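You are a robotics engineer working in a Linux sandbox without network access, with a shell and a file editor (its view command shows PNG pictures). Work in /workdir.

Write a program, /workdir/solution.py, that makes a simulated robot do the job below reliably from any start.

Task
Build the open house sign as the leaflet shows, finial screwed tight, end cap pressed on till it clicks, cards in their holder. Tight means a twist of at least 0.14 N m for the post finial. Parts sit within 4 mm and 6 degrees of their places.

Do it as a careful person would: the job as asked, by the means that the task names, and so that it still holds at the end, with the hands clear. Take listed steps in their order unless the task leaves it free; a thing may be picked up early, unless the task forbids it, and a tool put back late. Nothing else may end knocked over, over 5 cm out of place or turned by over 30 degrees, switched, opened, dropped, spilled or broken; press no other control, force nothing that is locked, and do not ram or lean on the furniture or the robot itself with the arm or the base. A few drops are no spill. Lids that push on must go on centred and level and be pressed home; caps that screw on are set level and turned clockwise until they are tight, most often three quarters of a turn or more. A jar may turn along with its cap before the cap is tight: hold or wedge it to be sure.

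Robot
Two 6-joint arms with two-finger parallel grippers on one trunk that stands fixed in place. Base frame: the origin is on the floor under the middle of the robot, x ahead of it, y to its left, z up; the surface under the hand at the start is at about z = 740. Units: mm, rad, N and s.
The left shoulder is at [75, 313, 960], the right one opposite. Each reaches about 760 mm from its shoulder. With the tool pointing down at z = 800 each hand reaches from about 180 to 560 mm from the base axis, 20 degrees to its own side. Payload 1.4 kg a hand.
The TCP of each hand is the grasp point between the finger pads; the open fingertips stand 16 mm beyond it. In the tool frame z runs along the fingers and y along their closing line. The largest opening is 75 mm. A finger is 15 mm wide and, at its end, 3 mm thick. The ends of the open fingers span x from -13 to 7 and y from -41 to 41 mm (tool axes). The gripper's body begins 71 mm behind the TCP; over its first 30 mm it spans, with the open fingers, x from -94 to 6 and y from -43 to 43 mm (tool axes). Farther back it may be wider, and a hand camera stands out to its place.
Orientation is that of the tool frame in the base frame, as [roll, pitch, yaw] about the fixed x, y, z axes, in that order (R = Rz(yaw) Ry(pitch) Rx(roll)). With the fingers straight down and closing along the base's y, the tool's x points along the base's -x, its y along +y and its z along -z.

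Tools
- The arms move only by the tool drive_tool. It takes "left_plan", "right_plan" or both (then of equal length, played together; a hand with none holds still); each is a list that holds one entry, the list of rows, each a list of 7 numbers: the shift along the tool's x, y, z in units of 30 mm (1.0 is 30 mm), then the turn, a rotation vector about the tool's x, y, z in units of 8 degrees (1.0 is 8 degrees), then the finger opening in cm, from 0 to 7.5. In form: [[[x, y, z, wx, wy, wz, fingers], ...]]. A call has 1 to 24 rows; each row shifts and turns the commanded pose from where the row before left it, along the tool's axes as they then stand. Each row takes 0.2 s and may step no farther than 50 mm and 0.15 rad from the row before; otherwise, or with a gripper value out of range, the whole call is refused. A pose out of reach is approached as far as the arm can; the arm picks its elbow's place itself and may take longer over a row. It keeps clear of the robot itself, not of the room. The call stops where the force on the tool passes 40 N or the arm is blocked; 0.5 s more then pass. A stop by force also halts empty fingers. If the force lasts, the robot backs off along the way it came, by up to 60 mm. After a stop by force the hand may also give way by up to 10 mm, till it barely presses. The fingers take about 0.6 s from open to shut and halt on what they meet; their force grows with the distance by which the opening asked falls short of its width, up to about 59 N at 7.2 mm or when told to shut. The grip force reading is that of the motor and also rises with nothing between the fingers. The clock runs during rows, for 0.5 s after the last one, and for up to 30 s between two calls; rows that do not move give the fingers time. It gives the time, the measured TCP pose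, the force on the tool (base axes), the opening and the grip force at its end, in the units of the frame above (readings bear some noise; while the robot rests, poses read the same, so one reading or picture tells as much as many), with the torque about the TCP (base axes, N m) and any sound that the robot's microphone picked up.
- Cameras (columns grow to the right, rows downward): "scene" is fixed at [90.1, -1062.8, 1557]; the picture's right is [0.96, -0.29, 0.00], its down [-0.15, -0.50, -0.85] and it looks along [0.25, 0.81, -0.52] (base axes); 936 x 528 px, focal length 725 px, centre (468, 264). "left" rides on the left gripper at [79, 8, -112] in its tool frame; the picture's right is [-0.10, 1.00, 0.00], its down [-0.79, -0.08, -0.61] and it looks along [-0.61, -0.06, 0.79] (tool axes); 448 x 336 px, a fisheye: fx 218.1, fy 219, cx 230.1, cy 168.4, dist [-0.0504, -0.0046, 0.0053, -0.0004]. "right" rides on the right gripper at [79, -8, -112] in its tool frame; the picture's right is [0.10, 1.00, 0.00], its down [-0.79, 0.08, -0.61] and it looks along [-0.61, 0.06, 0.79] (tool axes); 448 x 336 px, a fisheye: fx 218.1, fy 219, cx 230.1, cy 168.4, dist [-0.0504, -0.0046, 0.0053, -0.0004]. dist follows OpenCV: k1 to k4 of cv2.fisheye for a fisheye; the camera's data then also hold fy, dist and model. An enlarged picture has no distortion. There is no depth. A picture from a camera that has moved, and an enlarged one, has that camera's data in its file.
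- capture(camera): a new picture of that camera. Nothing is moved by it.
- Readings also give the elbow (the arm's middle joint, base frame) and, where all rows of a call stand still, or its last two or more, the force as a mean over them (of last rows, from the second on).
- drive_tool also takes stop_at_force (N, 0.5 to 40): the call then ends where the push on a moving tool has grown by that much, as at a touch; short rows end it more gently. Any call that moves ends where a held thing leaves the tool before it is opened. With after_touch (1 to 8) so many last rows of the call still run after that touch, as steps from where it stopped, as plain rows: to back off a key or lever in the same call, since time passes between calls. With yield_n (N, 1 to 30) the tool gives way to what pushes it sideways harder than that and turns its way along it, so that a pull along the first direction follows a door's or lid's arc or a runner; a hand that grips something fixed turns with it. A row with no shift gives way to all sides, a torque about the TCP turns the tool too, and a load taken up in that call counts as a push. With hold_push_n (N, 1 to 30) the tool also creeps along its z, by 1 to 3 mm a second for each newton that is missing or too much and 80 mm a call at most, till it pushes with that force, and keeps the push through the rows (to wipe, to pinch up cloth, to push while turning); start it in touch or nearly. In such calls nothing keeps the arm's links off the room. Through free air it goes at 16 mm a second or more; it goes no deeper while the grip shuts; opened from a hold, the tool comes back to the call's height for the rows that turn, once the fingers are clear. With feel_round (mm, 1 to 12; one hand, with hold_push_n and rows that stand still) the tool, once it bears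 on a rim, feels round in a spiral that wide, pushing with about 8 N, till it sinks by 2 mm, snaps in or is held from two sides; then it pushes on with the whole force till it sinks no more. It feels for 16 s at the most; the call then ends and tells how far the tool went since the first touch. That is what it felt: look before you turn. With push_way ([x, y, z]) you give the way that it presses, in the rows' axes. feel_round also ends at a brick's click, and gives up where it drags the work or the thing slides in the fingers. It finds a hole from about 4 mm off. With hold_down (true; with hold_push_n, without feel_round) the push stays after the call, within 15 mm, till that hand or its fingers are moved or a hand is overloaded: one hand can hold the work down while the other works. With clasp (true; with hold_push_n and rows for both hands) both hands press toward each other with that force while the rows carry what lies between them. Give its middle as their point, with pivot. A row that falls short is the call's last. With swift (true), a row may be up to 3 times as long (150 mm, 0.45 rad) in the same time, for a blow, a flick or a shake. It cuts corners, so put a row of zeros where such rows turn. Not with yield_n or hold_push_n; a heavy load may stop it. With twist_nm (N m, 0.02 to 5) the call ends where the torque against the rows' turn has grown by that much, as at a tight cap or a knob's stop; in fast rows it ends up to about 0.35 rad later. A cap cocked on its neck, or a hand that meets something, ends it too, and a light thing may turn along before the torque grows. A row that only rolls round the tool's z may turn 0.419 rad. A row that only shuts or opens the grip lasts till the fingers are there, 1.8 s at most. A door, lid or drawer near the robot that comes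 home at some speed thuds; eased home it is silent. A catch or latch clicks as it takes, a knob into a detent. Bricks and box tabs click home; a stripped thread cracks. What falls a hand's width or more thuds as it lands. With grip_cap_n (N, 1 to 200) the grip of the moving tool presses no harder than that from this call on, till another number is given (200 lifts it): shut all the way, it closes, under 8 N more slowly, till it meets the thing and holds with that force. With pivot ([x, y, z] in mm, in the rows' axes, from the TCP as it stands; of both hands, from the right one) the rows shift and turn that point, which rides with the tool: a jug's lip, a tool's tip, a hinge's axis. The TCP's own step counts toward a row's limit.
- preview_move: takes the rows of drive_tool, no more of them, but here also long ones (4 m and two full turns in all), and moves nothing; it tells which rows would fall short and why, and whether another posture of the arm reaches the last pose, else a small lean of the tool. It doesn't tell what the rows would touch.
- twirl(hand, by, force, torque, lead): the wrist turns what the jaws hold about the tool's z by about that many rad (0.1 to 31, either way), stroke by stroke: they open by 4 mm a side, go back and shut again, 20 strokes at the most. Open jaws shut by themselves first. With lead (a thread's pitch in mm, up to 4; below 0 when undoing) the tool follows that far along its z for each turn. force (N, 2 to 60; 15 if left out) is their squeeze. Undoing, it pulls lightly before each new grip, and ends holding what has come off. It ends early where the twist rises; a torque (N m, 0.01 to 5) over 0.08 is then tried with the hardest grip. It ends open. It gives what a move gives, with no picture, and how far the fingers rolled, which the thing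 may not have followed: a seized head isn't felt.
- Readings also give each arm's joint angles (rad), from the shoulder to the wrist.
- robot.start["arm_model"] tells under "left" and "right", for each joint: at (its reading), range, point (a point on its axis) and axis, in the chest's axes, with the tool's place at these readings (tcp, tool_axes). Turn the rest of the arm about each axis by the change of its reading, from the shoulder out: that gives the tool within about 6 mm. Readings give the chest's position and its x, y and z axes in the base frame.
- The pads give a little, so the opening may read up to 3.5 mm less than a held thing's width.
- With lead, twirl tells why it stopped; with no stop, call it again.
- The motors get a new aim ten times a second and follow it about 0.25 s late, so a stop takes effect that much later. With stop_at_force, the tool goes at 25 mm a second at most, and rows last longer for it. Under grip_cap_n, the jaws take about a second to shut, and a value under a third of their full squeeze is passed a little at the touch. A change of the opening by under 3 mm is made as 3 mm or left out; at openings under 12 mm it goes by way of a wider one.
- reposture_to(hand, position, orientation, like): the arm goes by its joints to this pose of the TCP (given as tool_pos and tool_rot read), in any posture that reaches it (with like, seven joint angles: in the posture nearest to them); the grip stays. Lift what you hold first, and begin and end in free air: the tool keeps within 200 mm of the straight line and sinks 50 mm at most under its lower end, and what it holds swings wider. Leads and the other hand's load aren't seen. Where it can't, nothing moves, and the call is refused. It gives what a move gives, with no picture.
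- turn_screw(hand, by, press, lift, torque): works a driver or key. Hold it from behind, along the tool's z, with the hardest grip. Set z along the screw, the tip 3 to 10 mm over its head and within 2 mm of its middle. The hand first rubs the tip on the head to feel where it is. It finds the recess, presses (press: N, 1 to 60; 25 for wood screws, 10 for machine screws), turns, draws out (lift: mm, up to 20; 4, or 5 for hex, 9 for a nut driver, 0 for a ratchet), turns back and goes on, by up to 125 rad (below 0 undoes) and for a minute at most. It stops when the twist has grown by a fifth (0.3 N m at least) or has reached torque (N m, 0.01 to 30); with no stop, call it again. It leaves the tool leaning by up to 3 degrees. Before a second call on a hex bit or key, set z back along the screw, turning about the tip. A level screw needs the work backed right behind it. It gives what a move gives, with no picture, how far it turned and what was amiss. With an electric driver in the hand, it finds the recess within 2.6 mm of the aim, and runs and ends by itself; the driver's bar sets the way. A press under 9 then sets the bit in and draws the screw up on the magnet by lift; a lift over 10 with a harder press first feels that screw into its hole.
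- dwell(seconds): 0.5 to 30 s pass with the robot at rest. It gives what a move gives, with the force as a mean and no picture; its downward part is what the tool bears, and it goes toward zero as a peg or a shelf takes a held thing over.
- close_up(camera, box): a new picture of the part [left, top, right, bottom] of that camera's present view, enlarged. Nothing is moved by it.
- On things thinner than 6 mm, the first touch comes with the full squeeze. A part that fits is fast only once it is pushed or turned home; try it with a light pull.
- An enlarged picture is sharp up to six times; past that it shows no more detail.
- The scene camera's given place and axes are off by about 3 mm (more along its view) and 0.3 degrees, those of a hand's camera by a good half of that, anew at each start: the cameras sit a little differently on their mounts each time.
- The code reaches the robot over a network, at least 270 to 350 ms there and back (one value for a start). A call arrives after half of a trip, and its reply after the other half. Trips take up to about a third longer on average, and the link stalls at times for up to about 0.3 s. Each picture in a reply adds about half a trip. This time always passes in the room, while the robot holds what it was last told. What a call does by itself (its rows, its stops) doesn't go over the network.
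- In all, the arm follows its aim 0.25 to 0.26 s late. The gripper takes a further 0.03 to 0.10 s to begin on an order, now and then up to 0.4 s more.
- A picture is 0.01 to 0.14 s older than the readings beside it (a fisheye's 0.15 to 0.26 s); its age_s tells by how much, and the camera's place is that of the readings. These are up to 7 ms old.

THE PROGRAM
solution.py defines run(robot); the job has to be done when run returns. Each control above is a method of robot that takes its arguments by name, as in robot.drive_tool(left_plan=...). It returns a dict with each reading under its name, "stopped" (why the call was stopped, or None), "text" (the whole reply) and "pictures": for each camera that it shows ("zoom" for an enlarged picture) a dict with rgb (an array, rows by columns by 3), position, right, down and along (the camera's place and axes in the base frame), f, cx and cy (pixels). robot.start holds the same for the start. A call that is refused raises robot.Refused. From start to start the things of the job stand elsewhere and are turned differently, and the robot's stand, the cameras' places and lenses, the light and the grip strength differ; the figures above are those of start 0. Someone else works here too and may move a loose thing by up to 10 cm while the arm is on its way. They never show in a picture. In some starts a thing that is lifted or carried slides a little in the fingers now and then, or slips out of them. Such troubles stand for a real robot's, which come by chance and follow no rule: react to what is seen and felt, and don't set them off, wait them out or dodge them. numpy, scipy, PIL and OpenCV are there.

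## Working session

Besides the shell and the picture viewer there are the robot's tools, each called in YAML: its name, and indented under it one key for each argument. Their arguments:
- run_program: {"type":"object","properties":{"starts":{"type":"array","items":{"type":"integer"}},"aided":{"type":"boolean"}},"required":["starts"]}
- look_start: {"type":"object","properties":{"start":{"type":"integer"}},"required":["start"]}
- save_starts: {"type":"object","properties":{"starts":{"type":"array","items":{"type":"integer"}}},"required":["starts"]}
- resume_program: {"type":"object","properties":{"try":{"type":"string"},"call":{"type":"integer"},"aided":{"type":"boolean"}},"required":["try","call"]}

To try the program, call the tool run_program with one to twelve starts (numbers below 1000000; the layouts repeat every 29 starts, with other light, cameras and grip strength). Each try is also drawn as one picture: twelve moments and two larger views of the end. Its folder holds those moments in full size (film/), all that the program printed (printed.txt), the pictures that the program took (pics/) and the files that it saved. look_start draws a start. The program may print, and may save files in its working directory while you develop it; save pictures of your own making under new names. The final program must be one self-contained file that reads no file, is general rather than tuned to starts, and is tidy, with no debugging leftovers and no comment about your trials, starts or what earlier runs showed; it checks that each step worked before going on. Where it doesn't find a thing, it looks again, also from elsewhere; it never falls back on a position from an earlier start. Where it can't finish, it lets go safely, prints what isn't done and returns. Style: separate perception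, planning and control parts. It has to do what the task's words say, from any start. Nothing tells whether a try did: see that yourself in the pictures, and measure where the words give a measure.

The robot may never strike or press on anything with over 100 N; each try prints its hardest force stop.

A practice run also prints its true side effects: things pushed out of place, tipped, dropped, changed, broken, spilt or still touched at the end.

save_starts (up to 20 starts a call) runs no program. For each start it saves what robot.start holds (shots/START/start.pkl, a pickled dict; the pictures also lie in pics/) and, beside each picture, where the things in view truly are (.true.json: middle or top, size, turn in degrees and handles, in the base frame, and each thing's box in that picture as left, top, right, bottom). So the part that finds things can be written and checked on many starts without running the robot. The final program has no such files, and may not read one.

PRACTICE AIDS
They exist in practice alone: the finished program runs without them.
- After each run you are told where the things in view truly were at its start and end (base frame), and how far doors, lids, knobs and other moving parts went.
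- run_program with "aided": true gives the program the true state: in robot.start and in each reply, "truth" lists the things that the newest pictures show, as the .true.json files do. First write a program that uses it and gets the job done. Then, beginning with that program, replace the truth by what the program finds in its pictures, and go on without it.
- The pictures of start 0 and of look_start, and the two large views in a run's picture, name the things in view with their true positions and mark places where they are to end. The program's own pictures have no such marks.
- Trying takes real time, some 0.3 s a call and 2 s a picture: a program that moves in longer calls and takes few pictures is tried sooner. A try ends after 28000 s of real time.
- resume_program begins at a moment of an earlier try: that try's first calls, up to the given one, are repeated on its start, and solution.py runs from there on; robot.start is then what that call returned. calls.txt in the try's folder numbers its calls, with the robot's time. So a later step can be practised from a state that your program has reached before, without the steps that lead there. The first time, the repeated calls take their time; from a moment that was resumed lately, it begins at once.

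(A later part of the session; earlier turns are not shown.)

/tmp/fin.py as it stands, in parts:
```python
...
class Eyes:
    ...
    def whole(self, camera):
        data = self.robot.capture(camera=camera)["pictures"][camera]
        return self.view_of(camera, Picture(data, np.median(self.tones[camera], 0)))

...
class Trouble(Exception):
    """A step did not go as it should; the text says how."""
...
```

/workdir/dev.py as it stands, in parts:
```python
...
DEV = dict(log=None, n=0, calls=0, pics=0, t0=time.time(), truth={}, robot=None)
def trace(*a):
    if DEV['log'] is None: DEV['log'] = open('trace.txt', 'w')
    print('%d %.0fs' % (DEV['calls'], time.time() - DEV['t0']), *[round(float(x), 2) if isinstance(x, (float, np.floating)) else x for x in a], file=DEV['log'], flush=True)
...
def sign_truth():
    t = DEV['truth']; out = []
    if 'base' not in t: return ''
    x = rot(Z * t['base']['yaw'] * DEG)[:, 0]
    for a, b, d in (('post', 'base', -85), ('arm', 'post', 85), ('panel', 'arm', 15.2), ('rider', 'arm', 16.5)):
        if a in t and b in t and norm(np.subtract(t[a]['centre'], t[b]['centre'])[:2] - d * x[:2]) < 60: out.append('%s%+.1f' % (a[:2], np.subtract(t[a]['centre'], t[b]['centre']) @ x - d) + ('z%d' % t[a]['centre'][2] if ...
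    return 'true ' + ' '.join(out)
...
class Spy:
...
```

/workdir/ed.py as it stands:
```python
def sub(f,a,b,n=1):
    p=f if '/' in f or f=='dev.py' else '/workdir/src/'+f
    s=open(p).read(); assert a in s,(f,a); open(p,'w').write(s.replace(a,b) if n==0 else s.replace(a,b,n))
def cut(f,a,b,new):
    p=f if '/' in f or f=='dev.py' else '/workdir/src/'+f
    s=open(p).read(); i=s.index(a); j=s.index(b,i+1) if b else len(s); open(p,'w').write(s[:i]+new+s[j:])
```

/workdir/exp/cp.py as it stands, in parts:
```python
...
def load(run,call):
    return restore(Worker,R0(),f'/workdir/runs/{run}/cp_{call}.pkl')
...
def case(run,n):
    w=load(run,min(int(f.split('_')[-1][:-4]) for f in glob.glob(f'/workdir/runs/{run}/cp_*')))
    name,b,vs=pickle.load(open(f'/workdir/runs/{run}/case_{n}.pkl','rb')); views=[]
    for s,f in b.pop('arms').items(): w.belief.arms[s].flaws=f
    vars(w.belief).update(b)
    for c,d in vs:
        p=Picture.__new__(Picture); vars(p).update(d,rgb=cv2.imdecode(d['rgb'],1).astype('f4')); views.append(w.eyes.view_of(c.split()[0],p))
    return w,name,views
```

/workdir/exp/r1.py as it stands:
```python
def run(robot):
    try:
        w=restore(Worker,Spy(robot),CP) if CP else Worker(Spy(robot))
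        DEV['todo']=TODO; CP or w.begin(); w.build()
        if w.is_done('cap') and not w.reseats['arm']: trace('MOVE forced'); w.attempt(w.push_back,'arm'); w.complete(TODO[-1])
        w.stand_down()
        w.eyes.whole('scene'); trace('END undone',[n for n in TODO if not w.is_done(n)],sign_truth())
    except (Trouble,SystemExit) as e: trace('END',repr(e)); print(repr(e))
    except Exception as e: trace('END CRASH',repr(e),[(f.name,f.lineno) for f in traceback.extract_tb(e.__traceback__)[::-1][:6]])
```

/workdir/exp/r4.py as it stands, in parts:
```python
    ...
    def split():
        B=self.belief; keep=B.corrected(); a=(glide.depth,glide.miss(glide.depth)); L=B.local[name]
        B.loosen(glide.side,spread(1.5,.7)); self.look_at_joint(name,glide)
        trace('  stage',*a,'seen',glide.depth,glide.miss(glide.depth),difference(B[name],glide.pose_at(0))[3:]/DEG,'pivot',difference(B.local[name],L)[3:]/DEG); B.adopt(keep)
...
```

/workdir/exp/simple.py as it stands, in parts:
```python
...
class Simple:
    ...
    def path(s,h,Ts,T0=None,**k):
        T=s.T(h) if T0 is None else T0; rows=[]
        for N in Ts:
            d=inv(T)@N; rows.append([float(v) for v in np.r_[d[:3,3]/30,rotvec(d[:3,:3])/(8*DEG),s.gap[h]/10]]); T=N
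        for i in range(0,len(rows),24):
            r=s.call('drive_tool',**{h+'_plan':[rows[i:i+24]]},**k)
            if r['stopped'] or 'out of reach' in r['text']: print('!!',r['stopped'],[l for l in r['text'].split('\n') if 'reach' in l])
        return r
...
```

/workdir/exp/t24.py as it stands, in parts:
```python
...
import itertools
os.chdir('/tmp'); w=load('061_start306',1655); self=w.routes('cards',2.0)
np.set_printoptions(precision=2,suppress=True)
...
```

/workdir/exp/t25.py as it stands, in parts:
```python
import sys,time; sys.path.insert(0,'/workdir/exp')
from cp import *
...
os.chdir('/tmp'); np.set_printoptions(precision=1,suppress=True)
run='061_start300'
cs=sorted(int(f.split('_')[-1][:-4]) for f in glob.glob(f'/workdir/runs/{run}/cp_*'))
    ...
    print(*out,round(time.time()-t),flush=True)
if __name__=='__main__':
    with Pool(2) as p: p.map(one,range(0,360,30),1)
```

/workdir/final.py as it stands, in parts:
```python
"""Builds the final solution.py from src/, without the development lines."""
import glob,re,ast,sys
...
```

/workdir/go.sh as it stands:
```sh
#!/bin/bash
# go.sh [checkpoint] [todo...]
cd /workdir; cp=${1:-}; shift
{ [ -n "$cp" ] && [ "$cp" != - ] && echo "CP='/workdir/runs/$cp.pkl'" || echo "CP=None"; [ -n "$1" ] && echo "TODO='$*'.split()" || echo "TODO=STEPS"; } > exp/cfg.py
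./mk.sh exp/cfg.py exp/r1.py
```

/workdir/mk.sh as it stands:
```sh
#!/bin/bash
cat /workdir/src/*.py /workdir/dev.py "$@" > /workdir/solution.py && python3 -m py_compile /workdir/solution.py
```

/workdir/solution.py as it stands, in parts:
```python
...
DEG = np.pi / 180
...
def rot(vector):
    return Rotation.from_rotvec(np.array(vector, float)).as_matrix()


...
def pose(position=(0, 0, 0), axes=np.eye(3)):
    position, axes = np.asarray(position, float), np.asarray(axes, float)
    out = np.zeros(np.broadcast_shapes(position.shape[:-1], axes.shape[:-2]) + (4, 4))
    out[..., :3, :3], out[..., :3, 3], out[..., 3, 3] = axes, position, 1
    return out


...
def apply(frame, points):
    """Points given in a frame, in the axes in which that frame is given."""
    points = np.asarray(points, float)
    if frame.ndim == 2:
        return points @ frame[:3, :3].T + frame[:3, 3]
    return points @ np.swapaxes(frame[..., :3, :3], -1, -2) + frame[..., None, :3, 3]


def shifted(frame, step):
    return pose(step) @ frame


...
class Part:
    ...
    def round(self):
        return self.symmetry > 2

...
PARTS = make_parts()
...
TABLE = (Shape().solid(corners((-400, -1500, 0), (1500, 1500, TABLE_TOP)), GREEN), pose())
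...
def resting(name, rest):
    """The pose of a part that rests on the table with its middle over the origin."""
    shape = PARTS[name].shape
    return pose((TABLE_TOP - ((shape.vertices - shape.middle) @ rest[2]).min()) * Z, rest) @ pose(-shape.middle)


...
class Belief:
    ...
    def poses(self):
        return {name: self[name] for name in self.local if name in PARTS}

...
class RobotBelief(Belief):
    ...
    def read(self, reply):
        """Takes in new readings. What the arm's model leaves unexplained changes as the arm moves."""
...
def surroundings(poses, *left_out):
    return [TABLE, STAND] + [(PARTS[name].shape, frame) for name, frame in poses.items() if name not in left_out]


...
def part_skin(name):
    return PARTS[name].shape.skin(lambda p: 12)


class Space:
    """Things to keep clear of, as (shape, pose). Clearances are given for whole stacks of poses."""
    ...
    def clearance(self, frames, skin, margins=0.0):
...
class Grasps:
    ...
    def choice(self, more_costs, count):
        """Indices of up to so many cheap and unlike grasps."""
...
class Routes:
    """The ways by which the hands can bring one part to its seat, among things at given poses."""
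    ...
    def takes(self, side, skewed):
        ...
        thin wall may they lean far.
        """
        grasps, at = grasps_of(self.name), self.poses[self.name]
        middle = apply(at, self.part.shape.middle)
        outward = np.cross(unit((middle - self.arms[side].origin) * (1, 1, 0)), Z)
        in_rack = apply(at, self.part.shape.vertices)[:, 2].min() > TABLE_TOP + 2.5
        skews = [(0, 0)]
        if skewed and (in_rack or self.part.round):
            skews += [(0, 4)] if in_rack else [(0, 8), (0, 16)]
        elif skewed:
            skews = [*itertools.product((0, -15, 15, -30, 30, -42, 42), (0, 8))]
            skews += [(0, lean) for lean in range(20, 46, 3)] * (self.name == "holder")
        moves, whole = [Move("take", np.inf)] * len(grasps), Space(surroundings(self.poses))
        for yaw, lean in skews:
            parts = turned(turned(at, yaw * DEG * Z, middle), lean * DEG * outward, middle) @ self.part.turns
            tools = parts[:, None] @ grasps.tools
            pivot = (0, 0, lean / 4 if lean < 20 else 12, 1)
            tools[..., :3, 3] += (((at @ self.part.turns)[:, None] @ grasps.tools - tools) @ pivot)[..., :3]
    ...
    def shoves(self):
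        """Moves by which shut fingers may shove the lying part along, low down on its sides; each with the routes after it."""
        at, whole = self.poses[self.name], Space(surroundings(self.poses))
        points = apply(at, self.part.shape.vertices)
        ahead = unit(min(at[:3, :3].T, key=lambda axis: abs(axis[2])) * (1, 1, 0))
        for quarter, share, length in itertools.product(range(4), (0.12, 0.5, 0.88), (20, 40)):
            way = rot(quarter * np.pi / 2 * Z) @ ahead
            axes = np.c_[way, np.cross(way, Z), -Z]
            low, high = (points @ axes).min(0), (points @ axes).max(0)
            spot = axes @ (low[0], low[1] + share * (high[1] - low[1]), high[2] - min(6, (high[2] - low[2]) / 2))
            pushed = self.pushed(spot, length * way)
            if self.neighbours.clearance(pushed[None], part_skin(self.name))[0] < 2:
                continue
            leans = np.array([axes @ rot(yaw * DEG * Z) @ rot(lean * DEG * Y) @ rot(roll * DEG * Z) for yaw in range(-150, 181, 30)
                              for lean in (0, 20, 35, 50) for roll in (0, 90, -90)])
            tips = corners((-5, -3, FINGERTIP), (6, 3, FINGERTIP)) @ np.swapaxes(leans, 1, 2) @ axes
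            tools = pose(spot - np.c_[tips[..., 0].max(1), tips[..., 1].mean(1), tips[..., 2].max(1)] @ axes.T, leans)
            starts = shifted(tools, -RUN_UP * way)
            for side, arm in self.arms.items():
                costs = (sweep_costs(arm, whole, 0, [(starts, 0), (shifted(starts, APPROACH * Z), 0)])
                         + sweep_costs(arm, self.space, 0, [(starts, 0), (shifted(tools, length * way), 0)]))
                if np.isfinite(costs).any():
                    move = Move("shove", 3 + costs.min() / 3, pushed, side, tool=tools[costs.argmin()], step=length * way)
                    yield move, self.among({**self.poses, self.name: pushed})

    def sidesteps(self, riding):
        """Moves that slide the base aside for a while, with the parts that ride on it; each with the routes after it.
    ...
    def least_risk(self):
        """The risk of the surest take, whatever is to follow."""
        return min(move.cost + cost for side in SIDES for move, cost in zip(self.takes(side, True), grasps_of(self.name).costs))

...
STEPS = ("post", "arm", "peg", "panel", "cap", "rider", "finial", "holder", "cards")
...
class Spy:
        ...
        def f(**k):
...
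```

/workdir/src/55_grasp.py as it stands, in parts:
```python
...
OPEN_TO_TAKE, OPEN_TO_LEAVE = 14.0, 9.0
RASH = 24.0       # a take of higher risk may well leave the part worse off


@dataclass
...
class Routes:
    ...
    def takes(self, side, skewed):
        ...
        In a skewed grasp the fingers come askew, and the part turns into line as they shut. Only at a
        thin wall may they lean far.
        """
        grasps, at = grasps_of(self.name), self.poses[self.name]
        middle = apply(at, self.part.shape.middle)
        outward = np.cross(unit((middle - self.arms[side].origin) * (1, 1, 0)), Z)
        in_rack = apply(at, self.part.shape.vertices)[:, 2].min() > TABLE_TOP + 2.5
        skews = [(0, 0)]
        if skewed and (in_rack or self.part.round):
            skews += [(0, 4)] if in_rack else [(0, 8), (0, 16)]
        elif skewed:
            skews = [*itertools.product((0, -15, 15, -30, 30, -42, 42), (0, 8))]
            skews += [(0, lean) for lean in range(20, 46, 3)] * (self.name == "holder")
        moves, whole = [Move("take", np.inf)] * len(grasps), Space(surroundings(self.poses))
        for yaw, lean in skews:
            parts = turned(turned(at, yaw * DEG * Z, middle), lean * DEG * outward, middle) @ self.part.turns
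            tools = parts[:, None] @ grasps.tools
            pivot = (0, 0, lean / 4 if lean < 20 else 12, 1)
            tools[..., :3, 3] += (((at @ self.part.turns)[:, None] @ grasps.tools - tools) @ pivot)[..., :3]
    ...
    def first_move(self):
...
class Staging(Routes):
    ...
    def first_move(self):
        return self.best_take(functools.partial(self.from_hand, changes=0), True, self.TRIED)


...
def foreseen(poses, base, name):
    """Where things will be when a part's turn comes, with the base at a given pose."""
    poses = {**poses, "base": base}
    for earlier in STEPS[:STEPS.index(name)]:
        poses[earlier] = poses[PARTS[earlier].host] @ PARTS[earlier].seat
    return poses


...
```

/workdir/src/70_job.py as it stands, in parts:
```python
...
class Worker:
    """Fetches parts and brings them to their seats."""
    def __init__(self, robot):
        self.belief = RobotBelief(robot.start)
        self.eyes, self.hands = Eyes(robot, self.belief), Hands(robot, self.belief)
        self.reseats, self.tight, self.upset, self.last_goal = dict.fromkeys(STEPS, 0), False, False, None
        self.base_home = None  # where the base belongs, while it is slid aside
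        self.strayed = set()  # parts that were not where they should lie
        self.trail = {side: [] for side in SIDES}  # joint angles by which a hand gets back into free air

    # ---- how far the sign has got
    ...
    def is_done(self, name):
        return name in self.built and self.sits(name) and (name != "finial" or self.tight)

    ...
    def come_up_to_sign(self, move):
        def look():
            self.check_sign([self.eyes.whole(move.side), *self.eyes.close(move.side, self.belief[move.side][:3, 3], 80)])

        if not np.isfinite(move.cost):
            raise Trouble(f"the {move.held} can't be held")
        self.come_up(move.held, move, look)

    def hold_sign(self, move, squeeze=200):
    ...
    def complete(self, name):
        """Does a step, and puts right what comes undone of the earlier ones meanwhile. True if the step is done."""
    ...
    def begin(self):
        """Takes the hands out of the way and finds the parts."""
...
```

```bash
cd /workdir && mkdir -p /tmp/mc && python3 - <<'E'
s=open('solution.py').read()
a='''            skews += [(0, 4)] if in_rack else [(0, 8), (0, 16)]
'''
assert a in s
s=s.replace(a,a+'''            skews += [(y, 0) for y in OPT["yaws"]] * (not in_rack)
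''')
a='for quarter, share, length in itertools.product(range(4), (0.12, 0.5, 0.88), (20, 40)):'
assert a in s
s=s.replace(a,'for quarter, share, length in itertools.product(OPT["quarters"], (0.12, 0.5, 0.88), (20, 40)):')
s+='\nOPT=dict(yaws=(),quarters=range(4))\n'
open('/tmp/mc/solution.py','w').write(s)
E
cat > exp/t26.py <<'E'
import sys,time; sys.path.insert(0,'/tmp/mc'); import solution; sys.path.insert(0,'/workdir/exp')
from cp import *
from multiprocessing import Pool
os.chdir('/tmp'); np.set_printoptions(precision=1,suppress=True)
runs=sorted(os.path.basename(d) for d in glob.glob('/workdir/runs/06[01]_*'))
def lying(name,way,xy,yaw):
    at=pose(axes=rot(yaw*DEG*Z))@resting(name,PARTS[name].rests[way]); m=apply(at,PARTS[name].shape.middle)
    return shifted(at,np.r_[xy-m[:2],0])
WAYS=dict(peg=[1],cap=[0,1,2],rider=[1,2],finial=[0],holder=[0,1,1,2],cards=[1],panel=[1,2])
def scene(seed):
    rng=np.random.default_rng(seed); run=rng.choice(runs); name=rng.choice(['peg','peg','cap','rider','finial','holder','cards','panel'])
    name=str(name)
    cs=sorted(int(f.split('_')[-1][:-4]) for f in glob.glob(f'/workdir/runs/{run}/cp_*'))
    for c in cs:
        w=load(run,c)
        if STEPS[STEPS.index(name)-1] in w.built and name in w.belief.local: break
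    else: return None
    P=w.belief.poses(); a=P[name][:2,3]; b=(P[PARTS[name].host]@PARTS[name].seat)[:2,3]
    sp=Space([t for t in surroundings(P,name) if t is not TABLE])
    for _ in range(200):
        way=int(rng.choice(WAYS[name])); at=lying(name,way,a+(b-a)*rng.uniform()+rng.normal(0,60,2),rng.uniform(0,360))
        if sp.clearance(at[None],part_skin(name))[0]>0 and at[0,3]>220: break
    return w,name,{**P,name:at},way,run
def one(seed):
    t=time.time(); s=scene(seed)
    if not s: return
    w,name,Q,way,run=s; OPT.update(yaws=(),quarters=range(4))
    R=lambda slack:Routes(name,w.belief.arms,Q,slack=slack)
    r=R(2.0); A=r.least_risk(); out=[seed,run[-3:],name,way,apply(Q[name],PARTS[name].shape.middle)[:2],'A',round(A,1)]
    def first(gen):
        n=0
        for m,then in gen:
            n+=1; k=then.least_risk()
            if np.isfinite(k): return round(k,1)
        return f'inf({n})'
    if np.isinf(A):
        if PARTS[name].round:
            OPT['yaws']=(-15,15,-30,30); out+=['B',round(R(2.).least_risk(),1)]; OPT['yaws']=()
        out+=['C',round(R(4.).least_risk(),1)]
        d1=first(r.shoves()); out+=['shove',d1]
        if isinstance(d1,str):
            d2=first(list(r.sidesteps(w.built))[::-2]); out+=['side',d2]
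            if isinstance(d2,str):
                OPT['quarters']=(.5,1.5,2.5,3.5); out+=['FATAL diag',first(r.shoves())]
                OPT['quarters']=range(4); out+=['shove4',first(R(4.).shoves())]
    print(*out,round(time.time()-t),flush=True)
if __name__=='__main__':
    with Pool(2) as p: p.map(one,range(1000),1)
E
OMP_NUM_THREADS=1 OPENBLAS_NUM_THREADS=1 timeout 300 python3 exp/t26.py > /tmp/mc/log 2>&1; wc -l /tmp/mc/log; grep "A inf" /tmp/mc/log; tail -3 /tmp/mc/log; pkill -f t26.py
```

```text
199 /tmp/mc/log
4 296 panel 1 [699.5 -29.2] A inf C inf shove 8.0 2
3 300 peg 1 [554.4  94.5] A inf B 10.4 C 14.5 shove 8.8 5
11 276 peg 1 [561.3 158.8] A inf B inf C 7.1 shove inf(0) side 2.9 13
7 306 holder 2 [796.  -84.5] A inf C inf shove inf(0) side inf(15) FATAL diag inf(0) shove4 inf(0) 20
19 292 rider 1 [536.9  34.4] A inf C 7.1 shove 15.1 2
18 304 rider 1 [629.6 217.7] A inf C 7.4 shove inf(0) side inf(16) FATAL diag inf(0) shove4 inf(0) 14
26 302 rider 2 [681.4 125.4] A inf C 14.9 shove inf(7) side inf(18) FATAL diag inf(8) shove4 19.6 24
28 294 cards 1 [723.3 -30. ] A inf C inf shove inf(0) side inf(18) FATAL diag inf(1) shove4 inf(0) 19
31 291 panel 1 [664.5 -65.4] A inf C inf shove 22.7 2
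32 304 peg 1 [643.5 118.6] A inf B inf C inf shove inf(0) side 9.7 11
29 306 peg 1 [486.8 143.9] A inf B inf C inf shove inf(0) side inf(13) FATAL diag inf(0) shove4 inf(0) 20
34 272 peg 1 [703.5 184.6] A inf B inf C 10.1 shove 9.6 5
36 288 peg 1 [ 636.6 -134.3] A inf B inf C inf shove inf(0) side 4.9 6
38 280 rider 1 [ 584.8 -212.7] A inf C 16.6 shove 16.3 4
33 304 rider 2 [624.7 165.2] A inf C 19.1 shove inf(9) side inf(15) FATAL diag inf(4) shove4 15.8 19
48 276 rider 1 [619.9 189.4] A inf C 6.8 shove 12.7 3
53 297 peg 1 [509.  272.9] A inf B inf C inf shove 16.6 13
59 297 finial 0 [634.8  58.1] A inf B inf C inf shove inf(0) side 3.7 8
67 297 rider 1 [585.5  87.4] A inf C 12.6 shove 14.1 4
69 272 finial 0 [613.  21.] A inf B inf C inf shove inf(0) side 8.3 7
70 294 rider 1 [582.8 107.8] A inf C 9.2 shove 16.7 6
73 300 rider 1 [591.5 -77.7] A inf C 14.0 shove inf(1) side 15.5 6
77 272 cards 1 [663.1  46.7] A inf C inf shove inf(0) side 16.2 7
89 302 finial 0 [552.5 -65.6] A inf B inf C inf shove inf(0) side 7.5 8
94 272 peg 1 [515.2 177.9] A inf B inf C inf shove inf(0) side 6.5 8
96 300 holder 1 [ 653.8 -290.7] A inf C inf shove 13.7 5
104 295 cards 1 [626.7  36.9] A inf C inf shove 25.7 6
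106 291 panel 1 [758.2  91.2] A inf C inf shove inf(12) side inf(19) FATAL diag inf(11) shove4 inf(12) 28
129 291 rider 1 [476.6  44.9] A inf C 5.6 shove 7.4 2
130 296 rider 1 [616.  -56.2] A inf C 15.8 shove 14.0 8
136 315 peg 1 [684.3  40. ] A inf B inf C inf shove inf(0) side inf(17) FATAL diag inf(0) shove4 inf(0) 23
143 306 rider 2 [640.4  53.2] A inf C inf shove inf(10) side inf(12) FATAL diag inf(11) shove4 17.9 25
151 296 rider 2 [ 594.1 -199.9] A inf C inf shove 17.9 4
156 315 peg 1 [558.7  37.1] A inf B 13.6 C 13.0 shove 5.0 4
149 283 peg 1 [556.6  59.9] A inf B inf C inf shove inf(0) side inf(14) FATAL diag inf(1) shove4 inf(0) 19
157 270 cap 2 [708.6 -60.4] A inf B inf C inf shove inf(0) side 12.1 5
165 292 rider 2 [435.   10.5] A inf C inf shove inf(0) side 5.9 7
171 300 peg 1 [537.9  76.8] A inf B inf C inf shove 12.8 9
169 304 rider 2 [643.  209.2] A inf C 14.0 shove inf(8) side inf(16) FATAL diag inf(8) shove4 13.8 19
184 286 peg 1 [588.3 -83.2] A inf B inf C 15.0 shove 8.1 3
198 288 cards 1 [678.5   6.8] A inf C inf shove inf(12) side 19.2 12
197 306 panel 1 [674.5  65.9] A 13.4 1
198 288 cards 1 [678.5   6.8] A inf C inf shove inf(12) side 19.2 12
199 289 holder 2 [ 371.  -458.8] A 1.4 2
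```

```bash
cd /workdir && sed -n 722,736p src/70_job.py && cat > /tmp/e.py <<'E'
from ed import sub
sub('src/55_grasp.py','''RASH = 24.0       # a take of higher risk may well leave the part worse off
''','''RASH = 24.0       # a take of higher risk may well leave the part worse off
LAST_SLACK = 4.0  # as a last resort the margins are cut by this much, so that the fingers may graze what is beside a part
''')
sub('src/55_grasp.py','''        if skewed and (in_rack or self.part.round):
            skews += [(0, 4)] if in_rack else [(0, 8), (0, 16)]
''','''        if skewed and in_rack:
            skews += [(0, 4)]
        elif skewed and self.part.round:
            skews = [*itertools.product((0, -15, 15, -30, 30) if self.slack >= LAST_SLACK else (0,), (0, 8, 16))]
''')
E
PYTHONPATH=/workdir python3 /tmp/e.py && ./go.sh - && cat > exp/t27.py <<'E'
import sys,time; sys.path.insert(0,'/workdir/exp')
src=open('/workdir/exp/t26.py').read().replace("sys.path.insert(0,'/tmp/mc'); import solution; ","").split('def one')[0]
exec(src)
def one(seed):
    t=time.time()
    if seed==306:
        w=load('061_start306',1655); name='cards'; Q=w.belief.poses()
    elif seed>1000:
        run='061_start300'; w=load(run,50); name='peg'
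        Q=foreseen(w.belief.poses(),w.belief['base'],'peg'); Q['finial']=shifted(Q['finial'],np.array([339-607,-49+69,0.])); Q['peg']=lying('peg',1,np.array([608,38.]),seed-1000)
    else: w,name,Q,way,run=scene(seed)
    r=Routes(name,w.belief.arms,Q,slack=4.0); m=r.first_move(); out=[seed,name,'take',m.side,round(m.cost,1),round(m.risk,1),m.gap,m.grasp and m.grasp.widths]
    def first(gen):
        n=0
        for m,then in gen:
            n+=1; k=then.least_risk()
            if np.isfinite(k): return round(k,1)
        return f'inf({n})'
    if np.isinf(m.cost):
        out+=['shove',first(r.shoves()),'side',first(list(r.sidesteps(w.built))[::-4])]
    print(*out,round(time.time()-t),flush=True)
if __name__=='__main__':
    with Pool(2) as p: p.map(one,[1228,1240,1060,306,7,18,26,28,29,33,136,149,169],1)
E
OMP_NUM_THREADS=1 OPENBLAS_NUM_THREADS=1 timeout 200 python3 exp/t27.py; pkill -f t27.py
```

```text
        raise Trouble(f"the {name} doesn't get tight")

    # ---- the course of the job

    def routes(self, name, slack=0.0):
        return Routes(name, self.belief.arms, self.belief.poses(), slack=slack)

    def grasp_in(self, side):
        return Grasps(inv(self.belief.load(side)[1])[None], np.array([self.belief.gap[side] + 1]), np.zeros(1))

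    def plan_move(self, name, routes_with, may_sidestep=True):
        """The next move along routes, if need be with narrower margins, or one that makes a rash take surer."""
        side = self.belief.parent[name]
        for slack in (0.0, 2.0):
            routes = routes_with(slack)
1240 peg take left 13.1 12.0 60.0 [16.] 5
1228 peg take left 11.1 9.8 60.0 [16.] 6
1060 peg take left 23.8 14.0 68.0 [16.] 14
306 cards take right 24.5 12.7 65.0 [51] 15
18 rider take left 16.0 7.4 46.0 [32] 4
7 holder take None inf inf None None shove inf(0) side inf(8) 14
26 rider take left 23.9 14.9 61.0 [32] 10
28 cards take None inf inf None None shove inf(0) side inf(9) 13
33 rider take left 30.9 19.7 75.0 [32] 10
29 peg take None inf inf None None shove inf(0) side 6.5 28
136 peg take left 31.7 18.4 60.0 [16.] 13
169 rider take left 24.6 14.0 75.0 [32] 10
149 peg take None inf inf None None shove inf(0) side inf(7) 43
```

```bash
cd /workdir && pgrep -fa "t2[67]"; diff -r src old/src_062; grep -n "plan_move\|make_move" src/*.py exp/r1.py dev.py; sed -n 228,262p src/70_job.py; sed -n 886,935p src/70_job.py; cat go.sh; awk '$2>640 && $2<800' runs/063_start358/calls.txt | grep drive_tool | tail -40
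```

```text
diff -r src/55_grasp.py old/src_062/55_grasp.py
11d10
< LAST_SLACK = 4.0  # as a last resort the margins are cut by this much, so that the fingers may graze what is beside a part
216,219c215,216
<         if skewed and in_rack:
<             skews += [(0, 4)]
<         elif skewed and self.part.round:
<             skews = [*itertools.product((0, -15, 15, -30, 30) if self.slack >= LAST_SLACK else (0,), (0, 8, 16))]
---
>         if skewed and (in_rack or self.part.round):
>             skews += [(0, 4)] if in_rack else [(0, 8), (0, 16)]
src/70_job.py:732:    def plan_move(self, name, routes_with, may_sidestep=True):
src/70_job.py:747:    def make_move(self, name, move):
src/70_job.py:778:                self.make_move(name, self.plan_move(name, functools.partial(self.routes, name)))
src/70_job.py:803:            move = self.plan_move(name, staging, may_sidestep)
src/70_job.py:806:            self.make_move(name, move)
        width = grasp.widths[0]
        gap = self.hands.grip(side, 0, 200 if name != "cards" else 25 if width < 20 else 10)
        trace("gap", gap, width)
        if not width - 4 < gap < width + 2.5:
            raise Trouble(f"the fingers shut to {gap:.0f} mm on the {name}")
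        held = self.belief.relative(name, side)[0]
        pinch = apply(held, grasp.tools[0][:3, 3])
        held = shifted(turned(held, swing(held[:3, :3] @ grasp.tools[0][:3, 1], Y), pinch), -pinch[1] * Y)
        back = adjoint(inv(held))
        self.belief.put(name, held, back @ spread(1.5, (1.5, 2, 1.5)) @ back.T, side)

    def come_up(self, name, move, look):
        """Brings the open fingers round a part; look checks where the part is."""
        side = move.side
        self.belief.reframe(name, move.part)
        on_part = inv(self.belief[name]) @ move.part @ move.grasp.tools[0]

        def tool_at(depth):
            return self.belief[name] @ on_part @ pose(depth * Z)

        roomy = Space(self.obstacles(side)).of_hand(tool_at(-APPROACH)[None], 50)[0] > 8
        self.hands.opening[side] = max(move.gap, 50 * roomy)
        self.travel(side, self.hands.joints_for(side, tool_at(-APPROACH)))
        look()
        self.hands.opening[side] = move.gap
        if Space(surroundings(self.belief.poses(), name)).of_hand(tool_at(0)[None], move.gap)[0] < -4:
            raise Trouble(f"the {name} has moved to where the hand has no room")
        glide = Glide(self.hands, side, side, tool_at)
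        glide.home_in(10 - APPROACH, 2.5, tries=2)
        glide.steer_to(-16)
        glide.steer_to(-6)
        look()
        glide.home_in(0, 1.0, tries=3)

    def take(self, name, move):
        checkpoint(self, "surveyed")

    def build(self):
        """Goes through the leaflet's steps in their order, till one can't be done."""
        if not any(self.attempt(lambda name: None, "base") for _ in range(3)):
            return
        base = plan_base(self.belief.arms, self.belief.poses())
        stays = alike(base, self.belief["base"], 0.1, 0.1)
        trace("BASE", difference(base, self.belief["base"])[[0, 1, 5]] / (1, 1, DEG))
        for name in STEPS:
            if name not in DEV.get("todo", STEPS) or self.is_done(name): continue
            if name in ("post", "arm", "peg"):
                self.clear_the_way(self.belief["base"] if stays else base)
            if name == "peg":
                any(self.attempt(self.bring_near, "base", base) for _ in range(2))
            done = self.complete(name)
            self.restore_base()
            if not (done and self.complete(name)):
                return

    def stand_down(self):
        """Lays down whatever is still held, and takes the hands away."""
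        with contextlib.suppress(*MISHAPS):
            self.come_clear()
        for side in sorted(SIDES, key=lambda each: bool(self.belief.load(each))):
            with contextlib.suppress(*MISHAPS):
                if self.belief.load(side):
                    self.lay_down(side)
            with contextlib.suppress(*MISHAPS):
                self.travel(side, PARKED[side])


def run(robot):
    worker = Worker(robot)
    worker.begin()
    worker.build()
    worker.stand_down()
    undone = [name for name in STEPS if not worker.is_done(name)]
    print(f"Not done: {', '.join(undone)}." if undone else "The sign is built.")
#!/bin/bash
# go.sh [checkpoint] [todo...]
cd /workdir; cp=${1:-}; shift
{ [ -n "$cp" ] && [ "$cp" != - ] && echo "CP='/workdir/runs/$cp.pkl'" || echo "CP=None"; [ -n "$1" ] && echo "TODO='$*'.split()" || echo "TODO=STEPS"; } > exp/cfg.py
./mk.sh exp/cfg.py exp/r1.py
364 642.3 s drive_tool
365 648.0 s drive_tool
366 650.9 s drive_tool
387 692.9 s drive_tool
388 698.6 s drive_tool
389 701.5 s drive_tool
394 705.2 s drive_tool
395 710.9 s drive_tool
396 713.8 s drive_tool
417 755.9 s drive_tool
418 761.6 s drive_tool
419 764.5 s drive_tool
424 768.0 s drive_tool
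425 773.8 s drive_tool
426 776.6 s drive_tool
```

```bash
cd /workdir && cat > /tmp/e.py <<'E'
from ed import sub
sub('src/70_job.py','''        self.strayed = set()  # parts that were not where they should lie
''','''        self.strayed = set()  # parts that were not where they should lie
        self.shut_in = set()  # parts for which no way was found within the usual margins
''')
sub('src/70_job.py','''        for slack in (0.0, 2.0):
            routes = routes_with(slack)
''','''        for slack in (0.0, 2.0, LAST_SLACK) if name in self.shut_in and not side else (0.0, 2.0):
            routes = routes_with(slack)
''')
sub('src/70_job.py','''        if not np.isfinite(move.cost):
            raise Trouble(f"no way is found to bring the {name} to its place")
''','''        if not np.isfinite(move.cost):
            self.shut_in.add(name)
            raise Trouble(f"no way is found to bring the {name} to its place")
''')
E
PYTHONPATH=/workdir python3 /tmp/e.py; cat exp/r1.py; grep -n "def restore" -A25 dev.py; grep -n "class RobotBelief" -A32 src/*.py | cut -d- -f3-; sed -n 300,345p runs/063_start358/calls.txt | tr '\n' ';'; ls shots | wc -l; ls runs/063_start358/pics | head -8
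```

```text
def run(robot):
    try:
        w=restore(Worker,Spy(robot),CP) if CP else Worker(Spy(robot))
        DEV['todo']=TODO; CP or w.begin(); w.build()
        if w.is_done('cap') and not w.reseats['arm']: trace('MOVE forced'); w.attempt(w.push_back,'arm'); w.complete(TODO[-1])
        w.stand_down()
        w.eyes.whole('scene'); trace('END undone',[n for n in TODO if not w.is_done(n)],sign_truth())
    except (Trouble,SystemExit) as e: trace('END',repr(e)); print(repr(e))
    except Exception as e: trace('END CRASH',repr(e),[(f.name,f.lineno) for f in traceback.extract_tb(e.__traceback__)[::-1][:6]])
37:def restore(cls, robot, path):
38-    keep, b, tones, h, start = pickle.load(open(path, 'rb')); robot.start = DEV['start'] = start or pickle.load(open(os.path.dirname(path) + '/start.pkl', 'rb'))
39-    w = cls(robot); vars(w).update(keep); w.eyes.tones = tones; vars(w.hands).update(h)
40-    for s, f in b.pop('arms').items(): w.belief.arms[s].flaws = f
41-    vars(w.belief).update(b); DEV['calls'] = int(path.split('_')[-1][:-4]); return w
42-NAMES = {'sign base': 'base', 'sign parts rack': 'rack', 'sign post': 'post', 'sign arm': 'arm', 'brass locking peg': 'peg', 'hanging sign panel': 'panel', 'rider strip': 'rider', 'card holder': 'holder', 'sales card pack': 'cards', 'arm end cap': 'cap', 'post finial': 'finial', 'sign leaflet': 'leaflet'}
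43-def true_pose(t):
44-    n = NAMES[t['name']]; T = pose(np.r_[t['centre'][:2], 0], rot(Z * t['yaw'] * DEG)) @ resting(n, PARTS[n].rests[0])
45-    if n in ('panel', 'rider'): T[2, 3] = t['foot_top_z'][0]
46-    return T
47-def off_truth(n, at):
48-    if n not in DEV['truth']: return ''
49-    T = true_pose(DEV['truth'][n]); m = PARTS[n].shape.middle
50-    return 'off %.0fmm %.0fdeg' % (norm(apply(at, m) - DEV['truth'][n]['centre']), min(norm(difference(at @ u, T)[3:]) for u in PARTS[n].turns) / DEG)
51-def sign_truth():
52-    t = DEV['truth']; out = []
53-    if 'base' not in t: return ''
54-    x = rot(Z * t['base']['yaw'] * DEG)[:, 0]
55-    for a, b, d in (('post', 'base', -85), ('arm', 'post', 85), ('panel', 'arm', 15.2), ('rider', 'arm', 16.5)):
56-        if a in t and b in t and norm(np.subtract(t[a]['centre'], t[b]['centre'])[:2] - d * x[:2]) < 60: out.append('%s%+.1f' % (a[:2], np.subtract(t[a]['centre'], t[b]['centre']) @ x - d) + ('z%d' % t[a]['centre'][2] if a == 'rider' else ''))
57-    return 'true ' + ' '.join(out)
58-def lean_truth(w, side, count):
59-    t = DEV['truth']
60-    if 'finial' not in t or count > 12: return ''
61-    if side: w.hands.robot.capture(camera=side)
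62-    R = rot(Z * t['base']['yaw'] * DEG)
src/35_belief.py:90:class RobotBelief(Belief):
    """A belief that also holds the hands, whose poses follow from the joints, and the cameras."""

    FLAWS = np.r_[np.array([0, 0.4, 0, 0, 0, 0]) * DEG, 0, 0, -1.6, np.array([0, -1, 0, 0.04, 0.04, 0.45, 0.95]) * DEG]
    FLAW_DOUBTS = np.r_[np.array([0.8, 0.8, 0.6, 2.2, 2, 5]) * DEG, 7, 6, 2.5,
                        np.array([0.2, 0.5, 0.1, 0.03, 0.03, 0.25, 0.4]) * DEG]
    HAND_DOUBT = spread(0.8, 0.18)

    def __init__(self, start):
        super().__init__()
        self.arms = {side: Kinematics(side, start) for side in SIDES}
        self.q, self.gap, self.wrists = {}, {}, {}
        self.put("scene camera", camera_pose(start["pictures"]["scene"]), spread((3, 3, 6), 0.3))
        for side, arm in self.arms.items():
            self.q[side] = arm.angles(start[f"{side}_joint angles"])
            mount = inv(arm.tool(self.q[side])) @ camera_pose(start["pictures"][side])
            arm.flaws = self.FLAWS.copy()
            self.enter(f"{side} arm", np.diag(self.FLAW_DOUBTS ** 2))
            self.put(side, pose(), self.HAND_DOUBT, f"{side} arm")
            self.put(f"{side} camera", mount, spread(1.5, 0.2), side)
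        self.read(start)

    def read(self, reply):
        """Takes in new readings. What the arm's model leaves unexplained changes as the arm moves."""
        for side, arm in self.arms.items():
            q = arm.angles(reply[f"{side}_joint angles"])
            moved = np.abs(q - self.q[side]).max()
            if moved > 0:
                kept = 0.85 * np.exp(-moved / 0.3)
                self.doubt_arm(side, 0.04 * np.sqrt(min(moved, 1)))
                self.fade(side, kept, self.HAND_DOUBT)
                self.local[side] = screw(kept * unscrew(self.local[side]))
            self.q[side], self.gap[side] = q, reply[f"{side}_finger_gap"]
300 519.6 s drive_tool;301 521.0 s drive_tool;302 522.5 s drive_tool;303 522.9 s capture;304 523.4 s close_up;305 524.9 s drive_tool;306 526.2 s drive_tool;307 527.4 s drive_tool;308 529.1 s drive_tool;309 531.3 s drive_tool;310 531.7 s capture;311 532.2 s close_up;312 532.7 s close_up;313 536.4 s drive_tool;314 537.5 s reposture_to;315 539.4 s drive_tool;316 541.8 s drive_tool;317 544.3 s drive_tool;318 550.3 s drive_tool;319 554.6 s drive_tool;320 554.9 s capture;321 555.4 s capture;322 555.9 s close_up;323 558.4 s drive_tool;324 558.7 s capture;325 559.2 s capture;326 559.7 s close_up;327 561.2 s drive_tool;328 567.5 s drive_tool;329 572.4 s drive_tool;330 578.0 s drive_tool;331 583.1 s drive_tool;332 583.4 s capture;333 583.9 s capture;334 584.5 s capture;335 585.1 s close_up;336 585.6 s close_up;337 586.1 s close_up;338 586.7 s close_up;339 587.2 s close_up;340 587.8 s close_up;341 588.3 s close_up;342 588.9 s close_up;343 589.4 s close_up;344 589.9 s close_up;345 590.4 s close_up;30
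000_left.json
000_left.png
000_right.json
000_right.png
000_scene.json
000_scene.png
012_scene.json
012_scene.png
```

save_starts:
  starts: [358]

```text
shots/358: start.pkl, pics/000_scene.true.json, pics/000_right.true.json, pics/000_left.true.json
```

```bash
cd /workdir && cat > exp/r9.py <<'E'
def run(robot):
    try:
        spy=Spy(robot); now=robot.start; spy.start=DEV['start']=pickle.load(open('/workdir/shots/358/start.pkl','rb'))
        w=Worker(spy); w.belief.read(now); w.hands.reply=now
        w.begin(); trace('MOVE built',w.built)
        w.complete('peg')
        w.eyes.whole('scene'); trace('END undone',[n for n in STEPS if not w.is_done(n)],sign_truth())
    except (Trouble,SystemExit) as e: trace('END',repr(e)); print(repr(e))
    except Exception as e: trace('END CRASH',repr(e),[(f.name,f.lineno) for f in traceback.extract_tb(e.__traceback__)[::-1][:6]])
E
./mk.sh exp/r9.py; grep -n "def renew_aim" -A14 src/60_hands.py; sed -n 1,36p dev.py | cut -c1-200; grep -n "class Hands" -A20 src/60_hands.py
```

```text
33:    def renew_aim(self, side):
34-        """Commands the present pose outright, so that the aim from which rows count is known."""
35-        self.aim[side] = self.within_limits(side, self.belief.q[side] + self.droop[side])
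36-        tool = self.drawn[side].tool(self.aim[side])
37-        self.call(self.robot.reposture_to, hand=side, position=tool[:3, 3].tolist(),
38-                  orientation=Rotation.from_matrix(tool[:3, :3]).as_euler("xyz").tolist(),
39-                  like=list(map(float, self.reply[f"{side}_joint angles"])))
40-
41-    def within_limits(self, side, q):
42-        return np.clip(q, self.drawn[side].low + (0.01, 0.01, -0.05, 0.01, 0.01, 0.01), self.drawn[side].high - 0.01)
43-
44-    def drive(self, aims, pace=1.0, **options):
45-        """Leads each named hand through its joint aims, in rows of at most pace times the longest allowed.
46-
47-        A move with a twist stop may end early; the reason is then given back.
# ---- development only
import pickle, time, os, traceback
np.set_printoptions(precision=2, suppress=True, linewidth=200)
LIMIT = 6600
DEV = dict(log=None, n=0, calls=0, pics=0, t0=time.time(), truth={}, robot=None)
def trace(*a):
    if DEV['log'] is None: DEV['log'] = open('trace.txt', 'w')
    print('%d %.0fs' % (DEV['calls'], time.time() - DEV['t0']), *[round(float(x), 2) if isinstance(x, (float, np.floating)) else x for x in a], file=DEV['log'], flush=True)
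def overlay(belief, view, names):
    im = np.ascontiguousarray(view.picture.rgb.astype('u1')); poses = belief.poses()
    for n in names:
        p = Probes(view.picture, PARTS[n].shape, belief.relative(n, view.camera)[0], view.things(belief, poses, n), spread(0, 0), 260)
        if p.count:
            for u, v in zip(p.pixels, Match([p], [np.eye(6)]).pull(np.zeros(p.count))[0]):
                cv2.circle(im, tuple(int(x) for x in u * 16), 10, (0, 255, 0) if v > .35 else (255, 0, 255), -1, cv2.LINE_AA, 4)
    if im.shape[1] > 448: im = cv2.resize(im[:, 204:732], (448, 448), interpolation=cv2.INTER_AREA)
    return np.pad(im, ((0, 448 - len(im)), (0, 0), (0, 0)))
def trace_fit(belief, s, views, names):
    if not views or DEV.get('quiet'): return
    DEV['n'] += 1; n = names[0]; c = views[0].camera; m = PARTS[n].shape.middle
    a, b = belief.relative(n, c)[0], s.belief.relative(n, c)[0]
    trace('fit#%d' % DEV['n'], n + '+' * (len(names) - 1), 'n%d f%d w%d%s moved %.1fmm %.1fdeg' % (s.expected, 100 * s.found, 100 * s.weakest, ' p%d' % (100 * s.painted) * (s.painted is not Sighting.p
    caller = [f.name for f in traceback.extract_stack()]
    if 'near_pinch' in caller and 'search_hand' not in caller and (s.merit < .36 and DEV['n'] < 500 or DEV['n'] % 23 == 0): keep_case(belief, views, n)
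    if (n != 'base' or s.found < .45) and ('search_hand' not in caller or s.merit > .36) and DEV['n'] < 900:
        show = set(names) | {k for k in s.belief.poses() if k == 'base' or s.belief.parent[k] in PARTS}
        cv2.imwrite('f%03d.jpg' % DEV['n'], np.hstack([overlay(s.belief, v, show) for v in views])[..., ::-1])
def keep_case(belief, views, n):
    b = dict(vars(belief)); b['arms'] = {s: a.flaws for s, a in b['arms'].items()}
    pickle.dump((n, b, [(v.camera, {**vars(v.picture), 'rgb': cv2.imencode('.jpg', v.picture.rgb.astype('u1'), [1, 97])[1]}) for v in views]), open('case_%d.pkl' % DEV['n'], 'wb'))
def checkpoint(w, tag):
    keep = {k: v for k, v in vars(w).items() if k not in ('belief', 'eyes', 'hands', 'last_hold')}
    b = dict(vars(w.belief)); b['arms'] = {s: a.flaws for s, a in b['arms'].items()}
    pickle.dump((keep, b, w.eyes.tones, {k: getattr(w.hands, k) for k in ('aim', 'opening', 'droop')}, None), open('cp_%d.pkl' % DEV['calls'], 'wb'))
    if not DEV.get('kept'): DEV['kept'] = 1; pickle.dump({**DEV['start']}, open('start.pkl', 'wb'))
    trace('checkpoint', tag)
9:class Hands:
10-    """Drives the soft arms by joint angles, making up for their friction and droop from the readings."""
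11-
12-    FRICTION = np.array([0.8, 3.2, 1.5, 6.5, 6.5, 7.5]) / 1000  # how far each joint trails its aim
13-
14-    def __init__(self, robot, belief):
15-        self.robot, self.belief, self.reply = robot, belief, robot.start
16-        self.drawn = {side: Kinematics(side, robot.start) for side in SIDES}
17-        self.aim, self.opening = dict(belief.q), dict.fromkeys(SIDES, WIDEST)
18-        self.droop = {side: np.zeros(6) for side in SIDES}
19-        self.clicked = False  # something has been heard to click home, and not to come off since
20-        self.thudded = False  # something has been heard to fall
21-
22-    def call(self, control, **arguments):
23-        try:
24-            self.reply = control(**arguments)
25-        except self.robot.Refused as refusal:
26-            raise Trouble(f"a move was refused: {refusal}") from None
27-        heard = " ".join(re.findall("heard: .*", self.reply["text"]))
28-        for sound in re.findall("click|snap|pop", heard):
29-            self.clicked = sound != "pop"
```

```bash
cd /workdir && sed -i 's/w.hands.reply=now/w.hands.reply=now; w.hands.aim=dict(w.belief.q)/' exp/r9.py && ./mk.sh exp/r9.py
```

```text
(no output)
```

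resume_program:
  try: "063_start358"
  call: 331

```text
start 358: the program ran to its end; ended at 3869 s after 2882 calls; force stops 0; side effects: none; picture: runs/065_start358/film.png
truly, at the start (base frame, mm): sign post middle [309.0, 113.0, 754.0], turned -84.0 degrees; sign arm middle [287.0, -129.0, 754.0], turned -62.0 degrees; brass locking peg middle [534.0, 163.0, 760.0], turned 63.0 degrees; hanging sign panel middle [473.0, 172.0, 806.0], turned -83.0 degrees; rider strip middle [428.0, 193.0, 764.0], turned -83.0 degrees; card holder middle [608.0, -280.0, 754.0], turned 97.0 degrees; sales card pack middle [552.0, 308.0, 765.0], turned 148.0 degrees; arm end cap middle [413.0, -376.0, 749.0], turned 137.0 degrees; post finial middle [607.0, -69.0, 755.0], turned -8.0 degrees; sign parts rack middle [432.0, 167.0, 749.0], turned -83.0 degrees; sign base middle [470.0, -75.0, 768.0], turned -90.0 degrees
truly, at the end (base frame, mm): sign post middle [495.0, 9.0, 858.0], turned 90.0 degrees; sign arm middle [495.0, -75.0, 908.0], turned 90.0 degrees; brass locking peg middle [606.0, 42.0, 747.0], turned 48.0 degrees; hanging sign panel middle [473.0, 172.0, 806.0], turned -83.0 degrees; rider strip middle [428.0, 193.0, 764.0], turned -83.0 degrees; card holder middle [608.0, -280.0, 754.0], turned 97.0 degrees; sales card pack middle [552.0, 308.0, 765.0], turned 148.0 degrees; arm end cap middle [413.0, -376.0, 749.0], turned 137.0 degrees; post finial middle [339.0, -49.0, 755.0], turned 18.0 degrees; sign parts rack middle [432.0, 167.0, 749.0], turned -83.0 degrees; sign base middle [470.0, -75.0, 768.0], turned -90.0 degrees
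At the post: the post isn't found.
At the post: the post isn't found.
At the post: the post isn't found.
At the arm: the arm isn't found.
At the arm: the arm isn't found.
At the arm: the arm isn't found.
At the peg: the peg isn't found.
At the peg: the peg isn't found.
At the peg: the peg isn't found.
At the peg: the peg isn't found.
At the peg: the peg isn't found.
At the peg: the peg isn't found.
At the peg: the peg isn't found.
At the peg: the peg isn't found.
```

```bash
cd /workdir; d=$(ls -d runs/064*); grep -E "MOVE|TROUBLE|END|PLACED|UNSURE|gap|held" $d/trace.txt | cut -c1-200 | head -60
```

```text
ls: cannot access 'runs/064*': No such file or directory
grep: /trace.txt: No such file or directory
```

```bash
cd /workdir && cp old/final_062.py solution.py && cmp solution.py runs/063_start358/solution.py && cmp solution.py runs/062_start336/solution.py && echo "solution.py = tested version"; head -60 runs/065_start358/trace.txt | cut -c1-170; grep -E "UNSURE|MOVE" runs/065_start358/trace.txt | head -9 | cut -c1-200
```

```text
solution.py = tested version
15 394s fit#1 base n218 f67 w53 moved 0.0mm 0.0deg
15 394s FIND base 0 0.68 
15 394s fit#2 base n4 f92 w49 moved 24.5mm 2.8deg
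15 394s fit#3 base n118 f51 w26 moved 0.5mm 0.2deg
17 398s fit#4 rack n370 f71 w59 moved 0.0mm 0.0deg
17 398s FIND rack 0 0.71 
17 399s fit#5 leaflet n250 f90 w56 moved 0.0mm 0.0deg
17 399s FIND leaflet 0 0.76 
19 401s fit#6 panel n268 f43 w17 moved 0.1mm 0.1deg
21 402s fit#7 panel n98 f61 w44 p45 moved 9.7mm 1.6deg
23 403s fit#8 rider n122 f60 w49 moved 0.2mm 0.1deg
25 407s twins holder ['83+23', '84+26']
25 407s fit#9 holder n171 f84 w65 p95 moved 0.0mm 0.0deg
25 407s FIND holder 0 0.84 
27 411s fit#10 arm n155 f29 w5 p100 moved 0.0mm 0.0deg
29 412s fit#11 arm n152 f27 w6 p100 moved 0.0mm 0.0deg
31 414s fit#12 arm n212 f25 w11 p100 moved 0.0mm 0.0deg
32 415s fit#13 arm n78 f28 w13 p100 moved 0.0mm 0.0deg
32 415s FIND arm 0 0.29 
34 419s fit#14 post n135 f46 w6 p100 moved 0.0mm 0.0deg
36 421s fit#15 post n212 f27 w6 p100 moved 0.0mm 0.0deg
38 422s fit#16 post n210 f27 w15 p100 moved 0.0mm 0.0deg
40 424s fit#17 post n124 f46 w6 p100 moved 0.0mm 0.0deg
40 424s FIND post 0 0.28 
42 427s twins cards ['88+24', '87+25']
42 427s fit#18 cards n214 f87 w67 p93 moved 0.0mm 0.0deg
42 427s FIND cards 0 0.87 
44 431s fit#19 finial n236 f73 w48 p100 moved 0.0mm 0.0deg
44 431s FIND finial 0 0.68 
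46 433s twins cap ['80+3']
46 433s fit#20 cap n192 f79 w48 p100 moved 0.0mm 0.0deg
46 433s FIND cap 0 0.68 
48 436s fit#21 peg n147 f13 w10 p100 moved 0.0mm 0.0deg
50 438s fit#22 peg n154 f11 w6 p100 moved 0.0mm 0.0deg
52 439s fit#23 peg n151 f10 w5 p100 moved 0.0mm 0.0deg
54 440s fit#24 peg n172 f11 w7 p100 moved 0.0mm 0.0deg
54 440s FIND peg 0 0.13 
54 440s UNSURE 0 ['arm', 'post', 'peg']
62 453s fit#25 base n101 f46 w26 moved 9.5mm 0.8deg
62 453s fit#26 base n11 f72 w41 moved 9.9mm 0.7deg
62 453s fit#27 cap n57 f89 w50 moved 0.1mm 0.0deg
62 453s fit#28 holder n177 f47 w30 moved 0.0mm 0.0deg
62 453s fit#29 cards n67 f82 w51 moved 0.1mm 0.0deg
62 453s fit#30 rider n28 f47 w38 moved 0.0mm 0.0deg
62 453s fit#31 rack n95 f67 w35 moved 0.0mm 0.0deg
62 454s fit#32 finial n46 f68 w45 moved 0.0mm 0.0deg
62 454s fit#33 panel n95 f48 w37 moved 0.0mm 0.0deg
63 457s fit#34 arm n76 f30 w18 p100 moved 0.0mm 0.0deg
64 458s fit#35 arm n81 f28 w11 p100 moved 0.0mm 0.0deg
66 460s fit#36 arm n115 f20 w6 p69 moved 0.0mm 0.0deg
67 461s fit#37 arm n78 f24 w9 p100 moved 0.0mm 0.0deg
67 461s FIND arm 0 0.31 
69 465s fit#38 post n138 f26 w9 p100 moved 0.0mm 0.0deg
70 466s fit#39 post n76 f42 w14 p94 moved 0.0mm 0.0deg
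71 467s fit#40 post n89 f56 w9 p100 moved 0.0mm 0.0deg
73 468s fit#41 post n143 f26 w6 p98 moved 0.0mm 0.0deg
73 468s FIND post 0 0.35 
75 470s fit#42 peg n145 f9 w5 p100 moved 0.0mm 0.0deg
77 471s fit#43 peg n162 f12 w6 p100 moved 0.0mm 0.0deg
79 473s fit#44 peg n169 f11 w6 p100 moved 0.0mm 0.0deg
54 440s UNSURE 0 ['arm', 'post', 'peg']
81 474s UNSURE 1 ['arm', 'post', 'peg']
112 507s UNSURE 2 ['arm', 'post', 'peg']
143 541s UNSURE 3 ['arm', 'post', 'peg']
170 576s UNSURE 4 ['arm', 'post', 'peg']
200 611s UNSURE 5 ['arm', 'post', 'peg']
200 611s MOVE built ['base']
251 670s UNSURE 0 ['arm', 'post', 'peg']
278 709s UNSURE 1 ['arm', 'post', 'peg']
```

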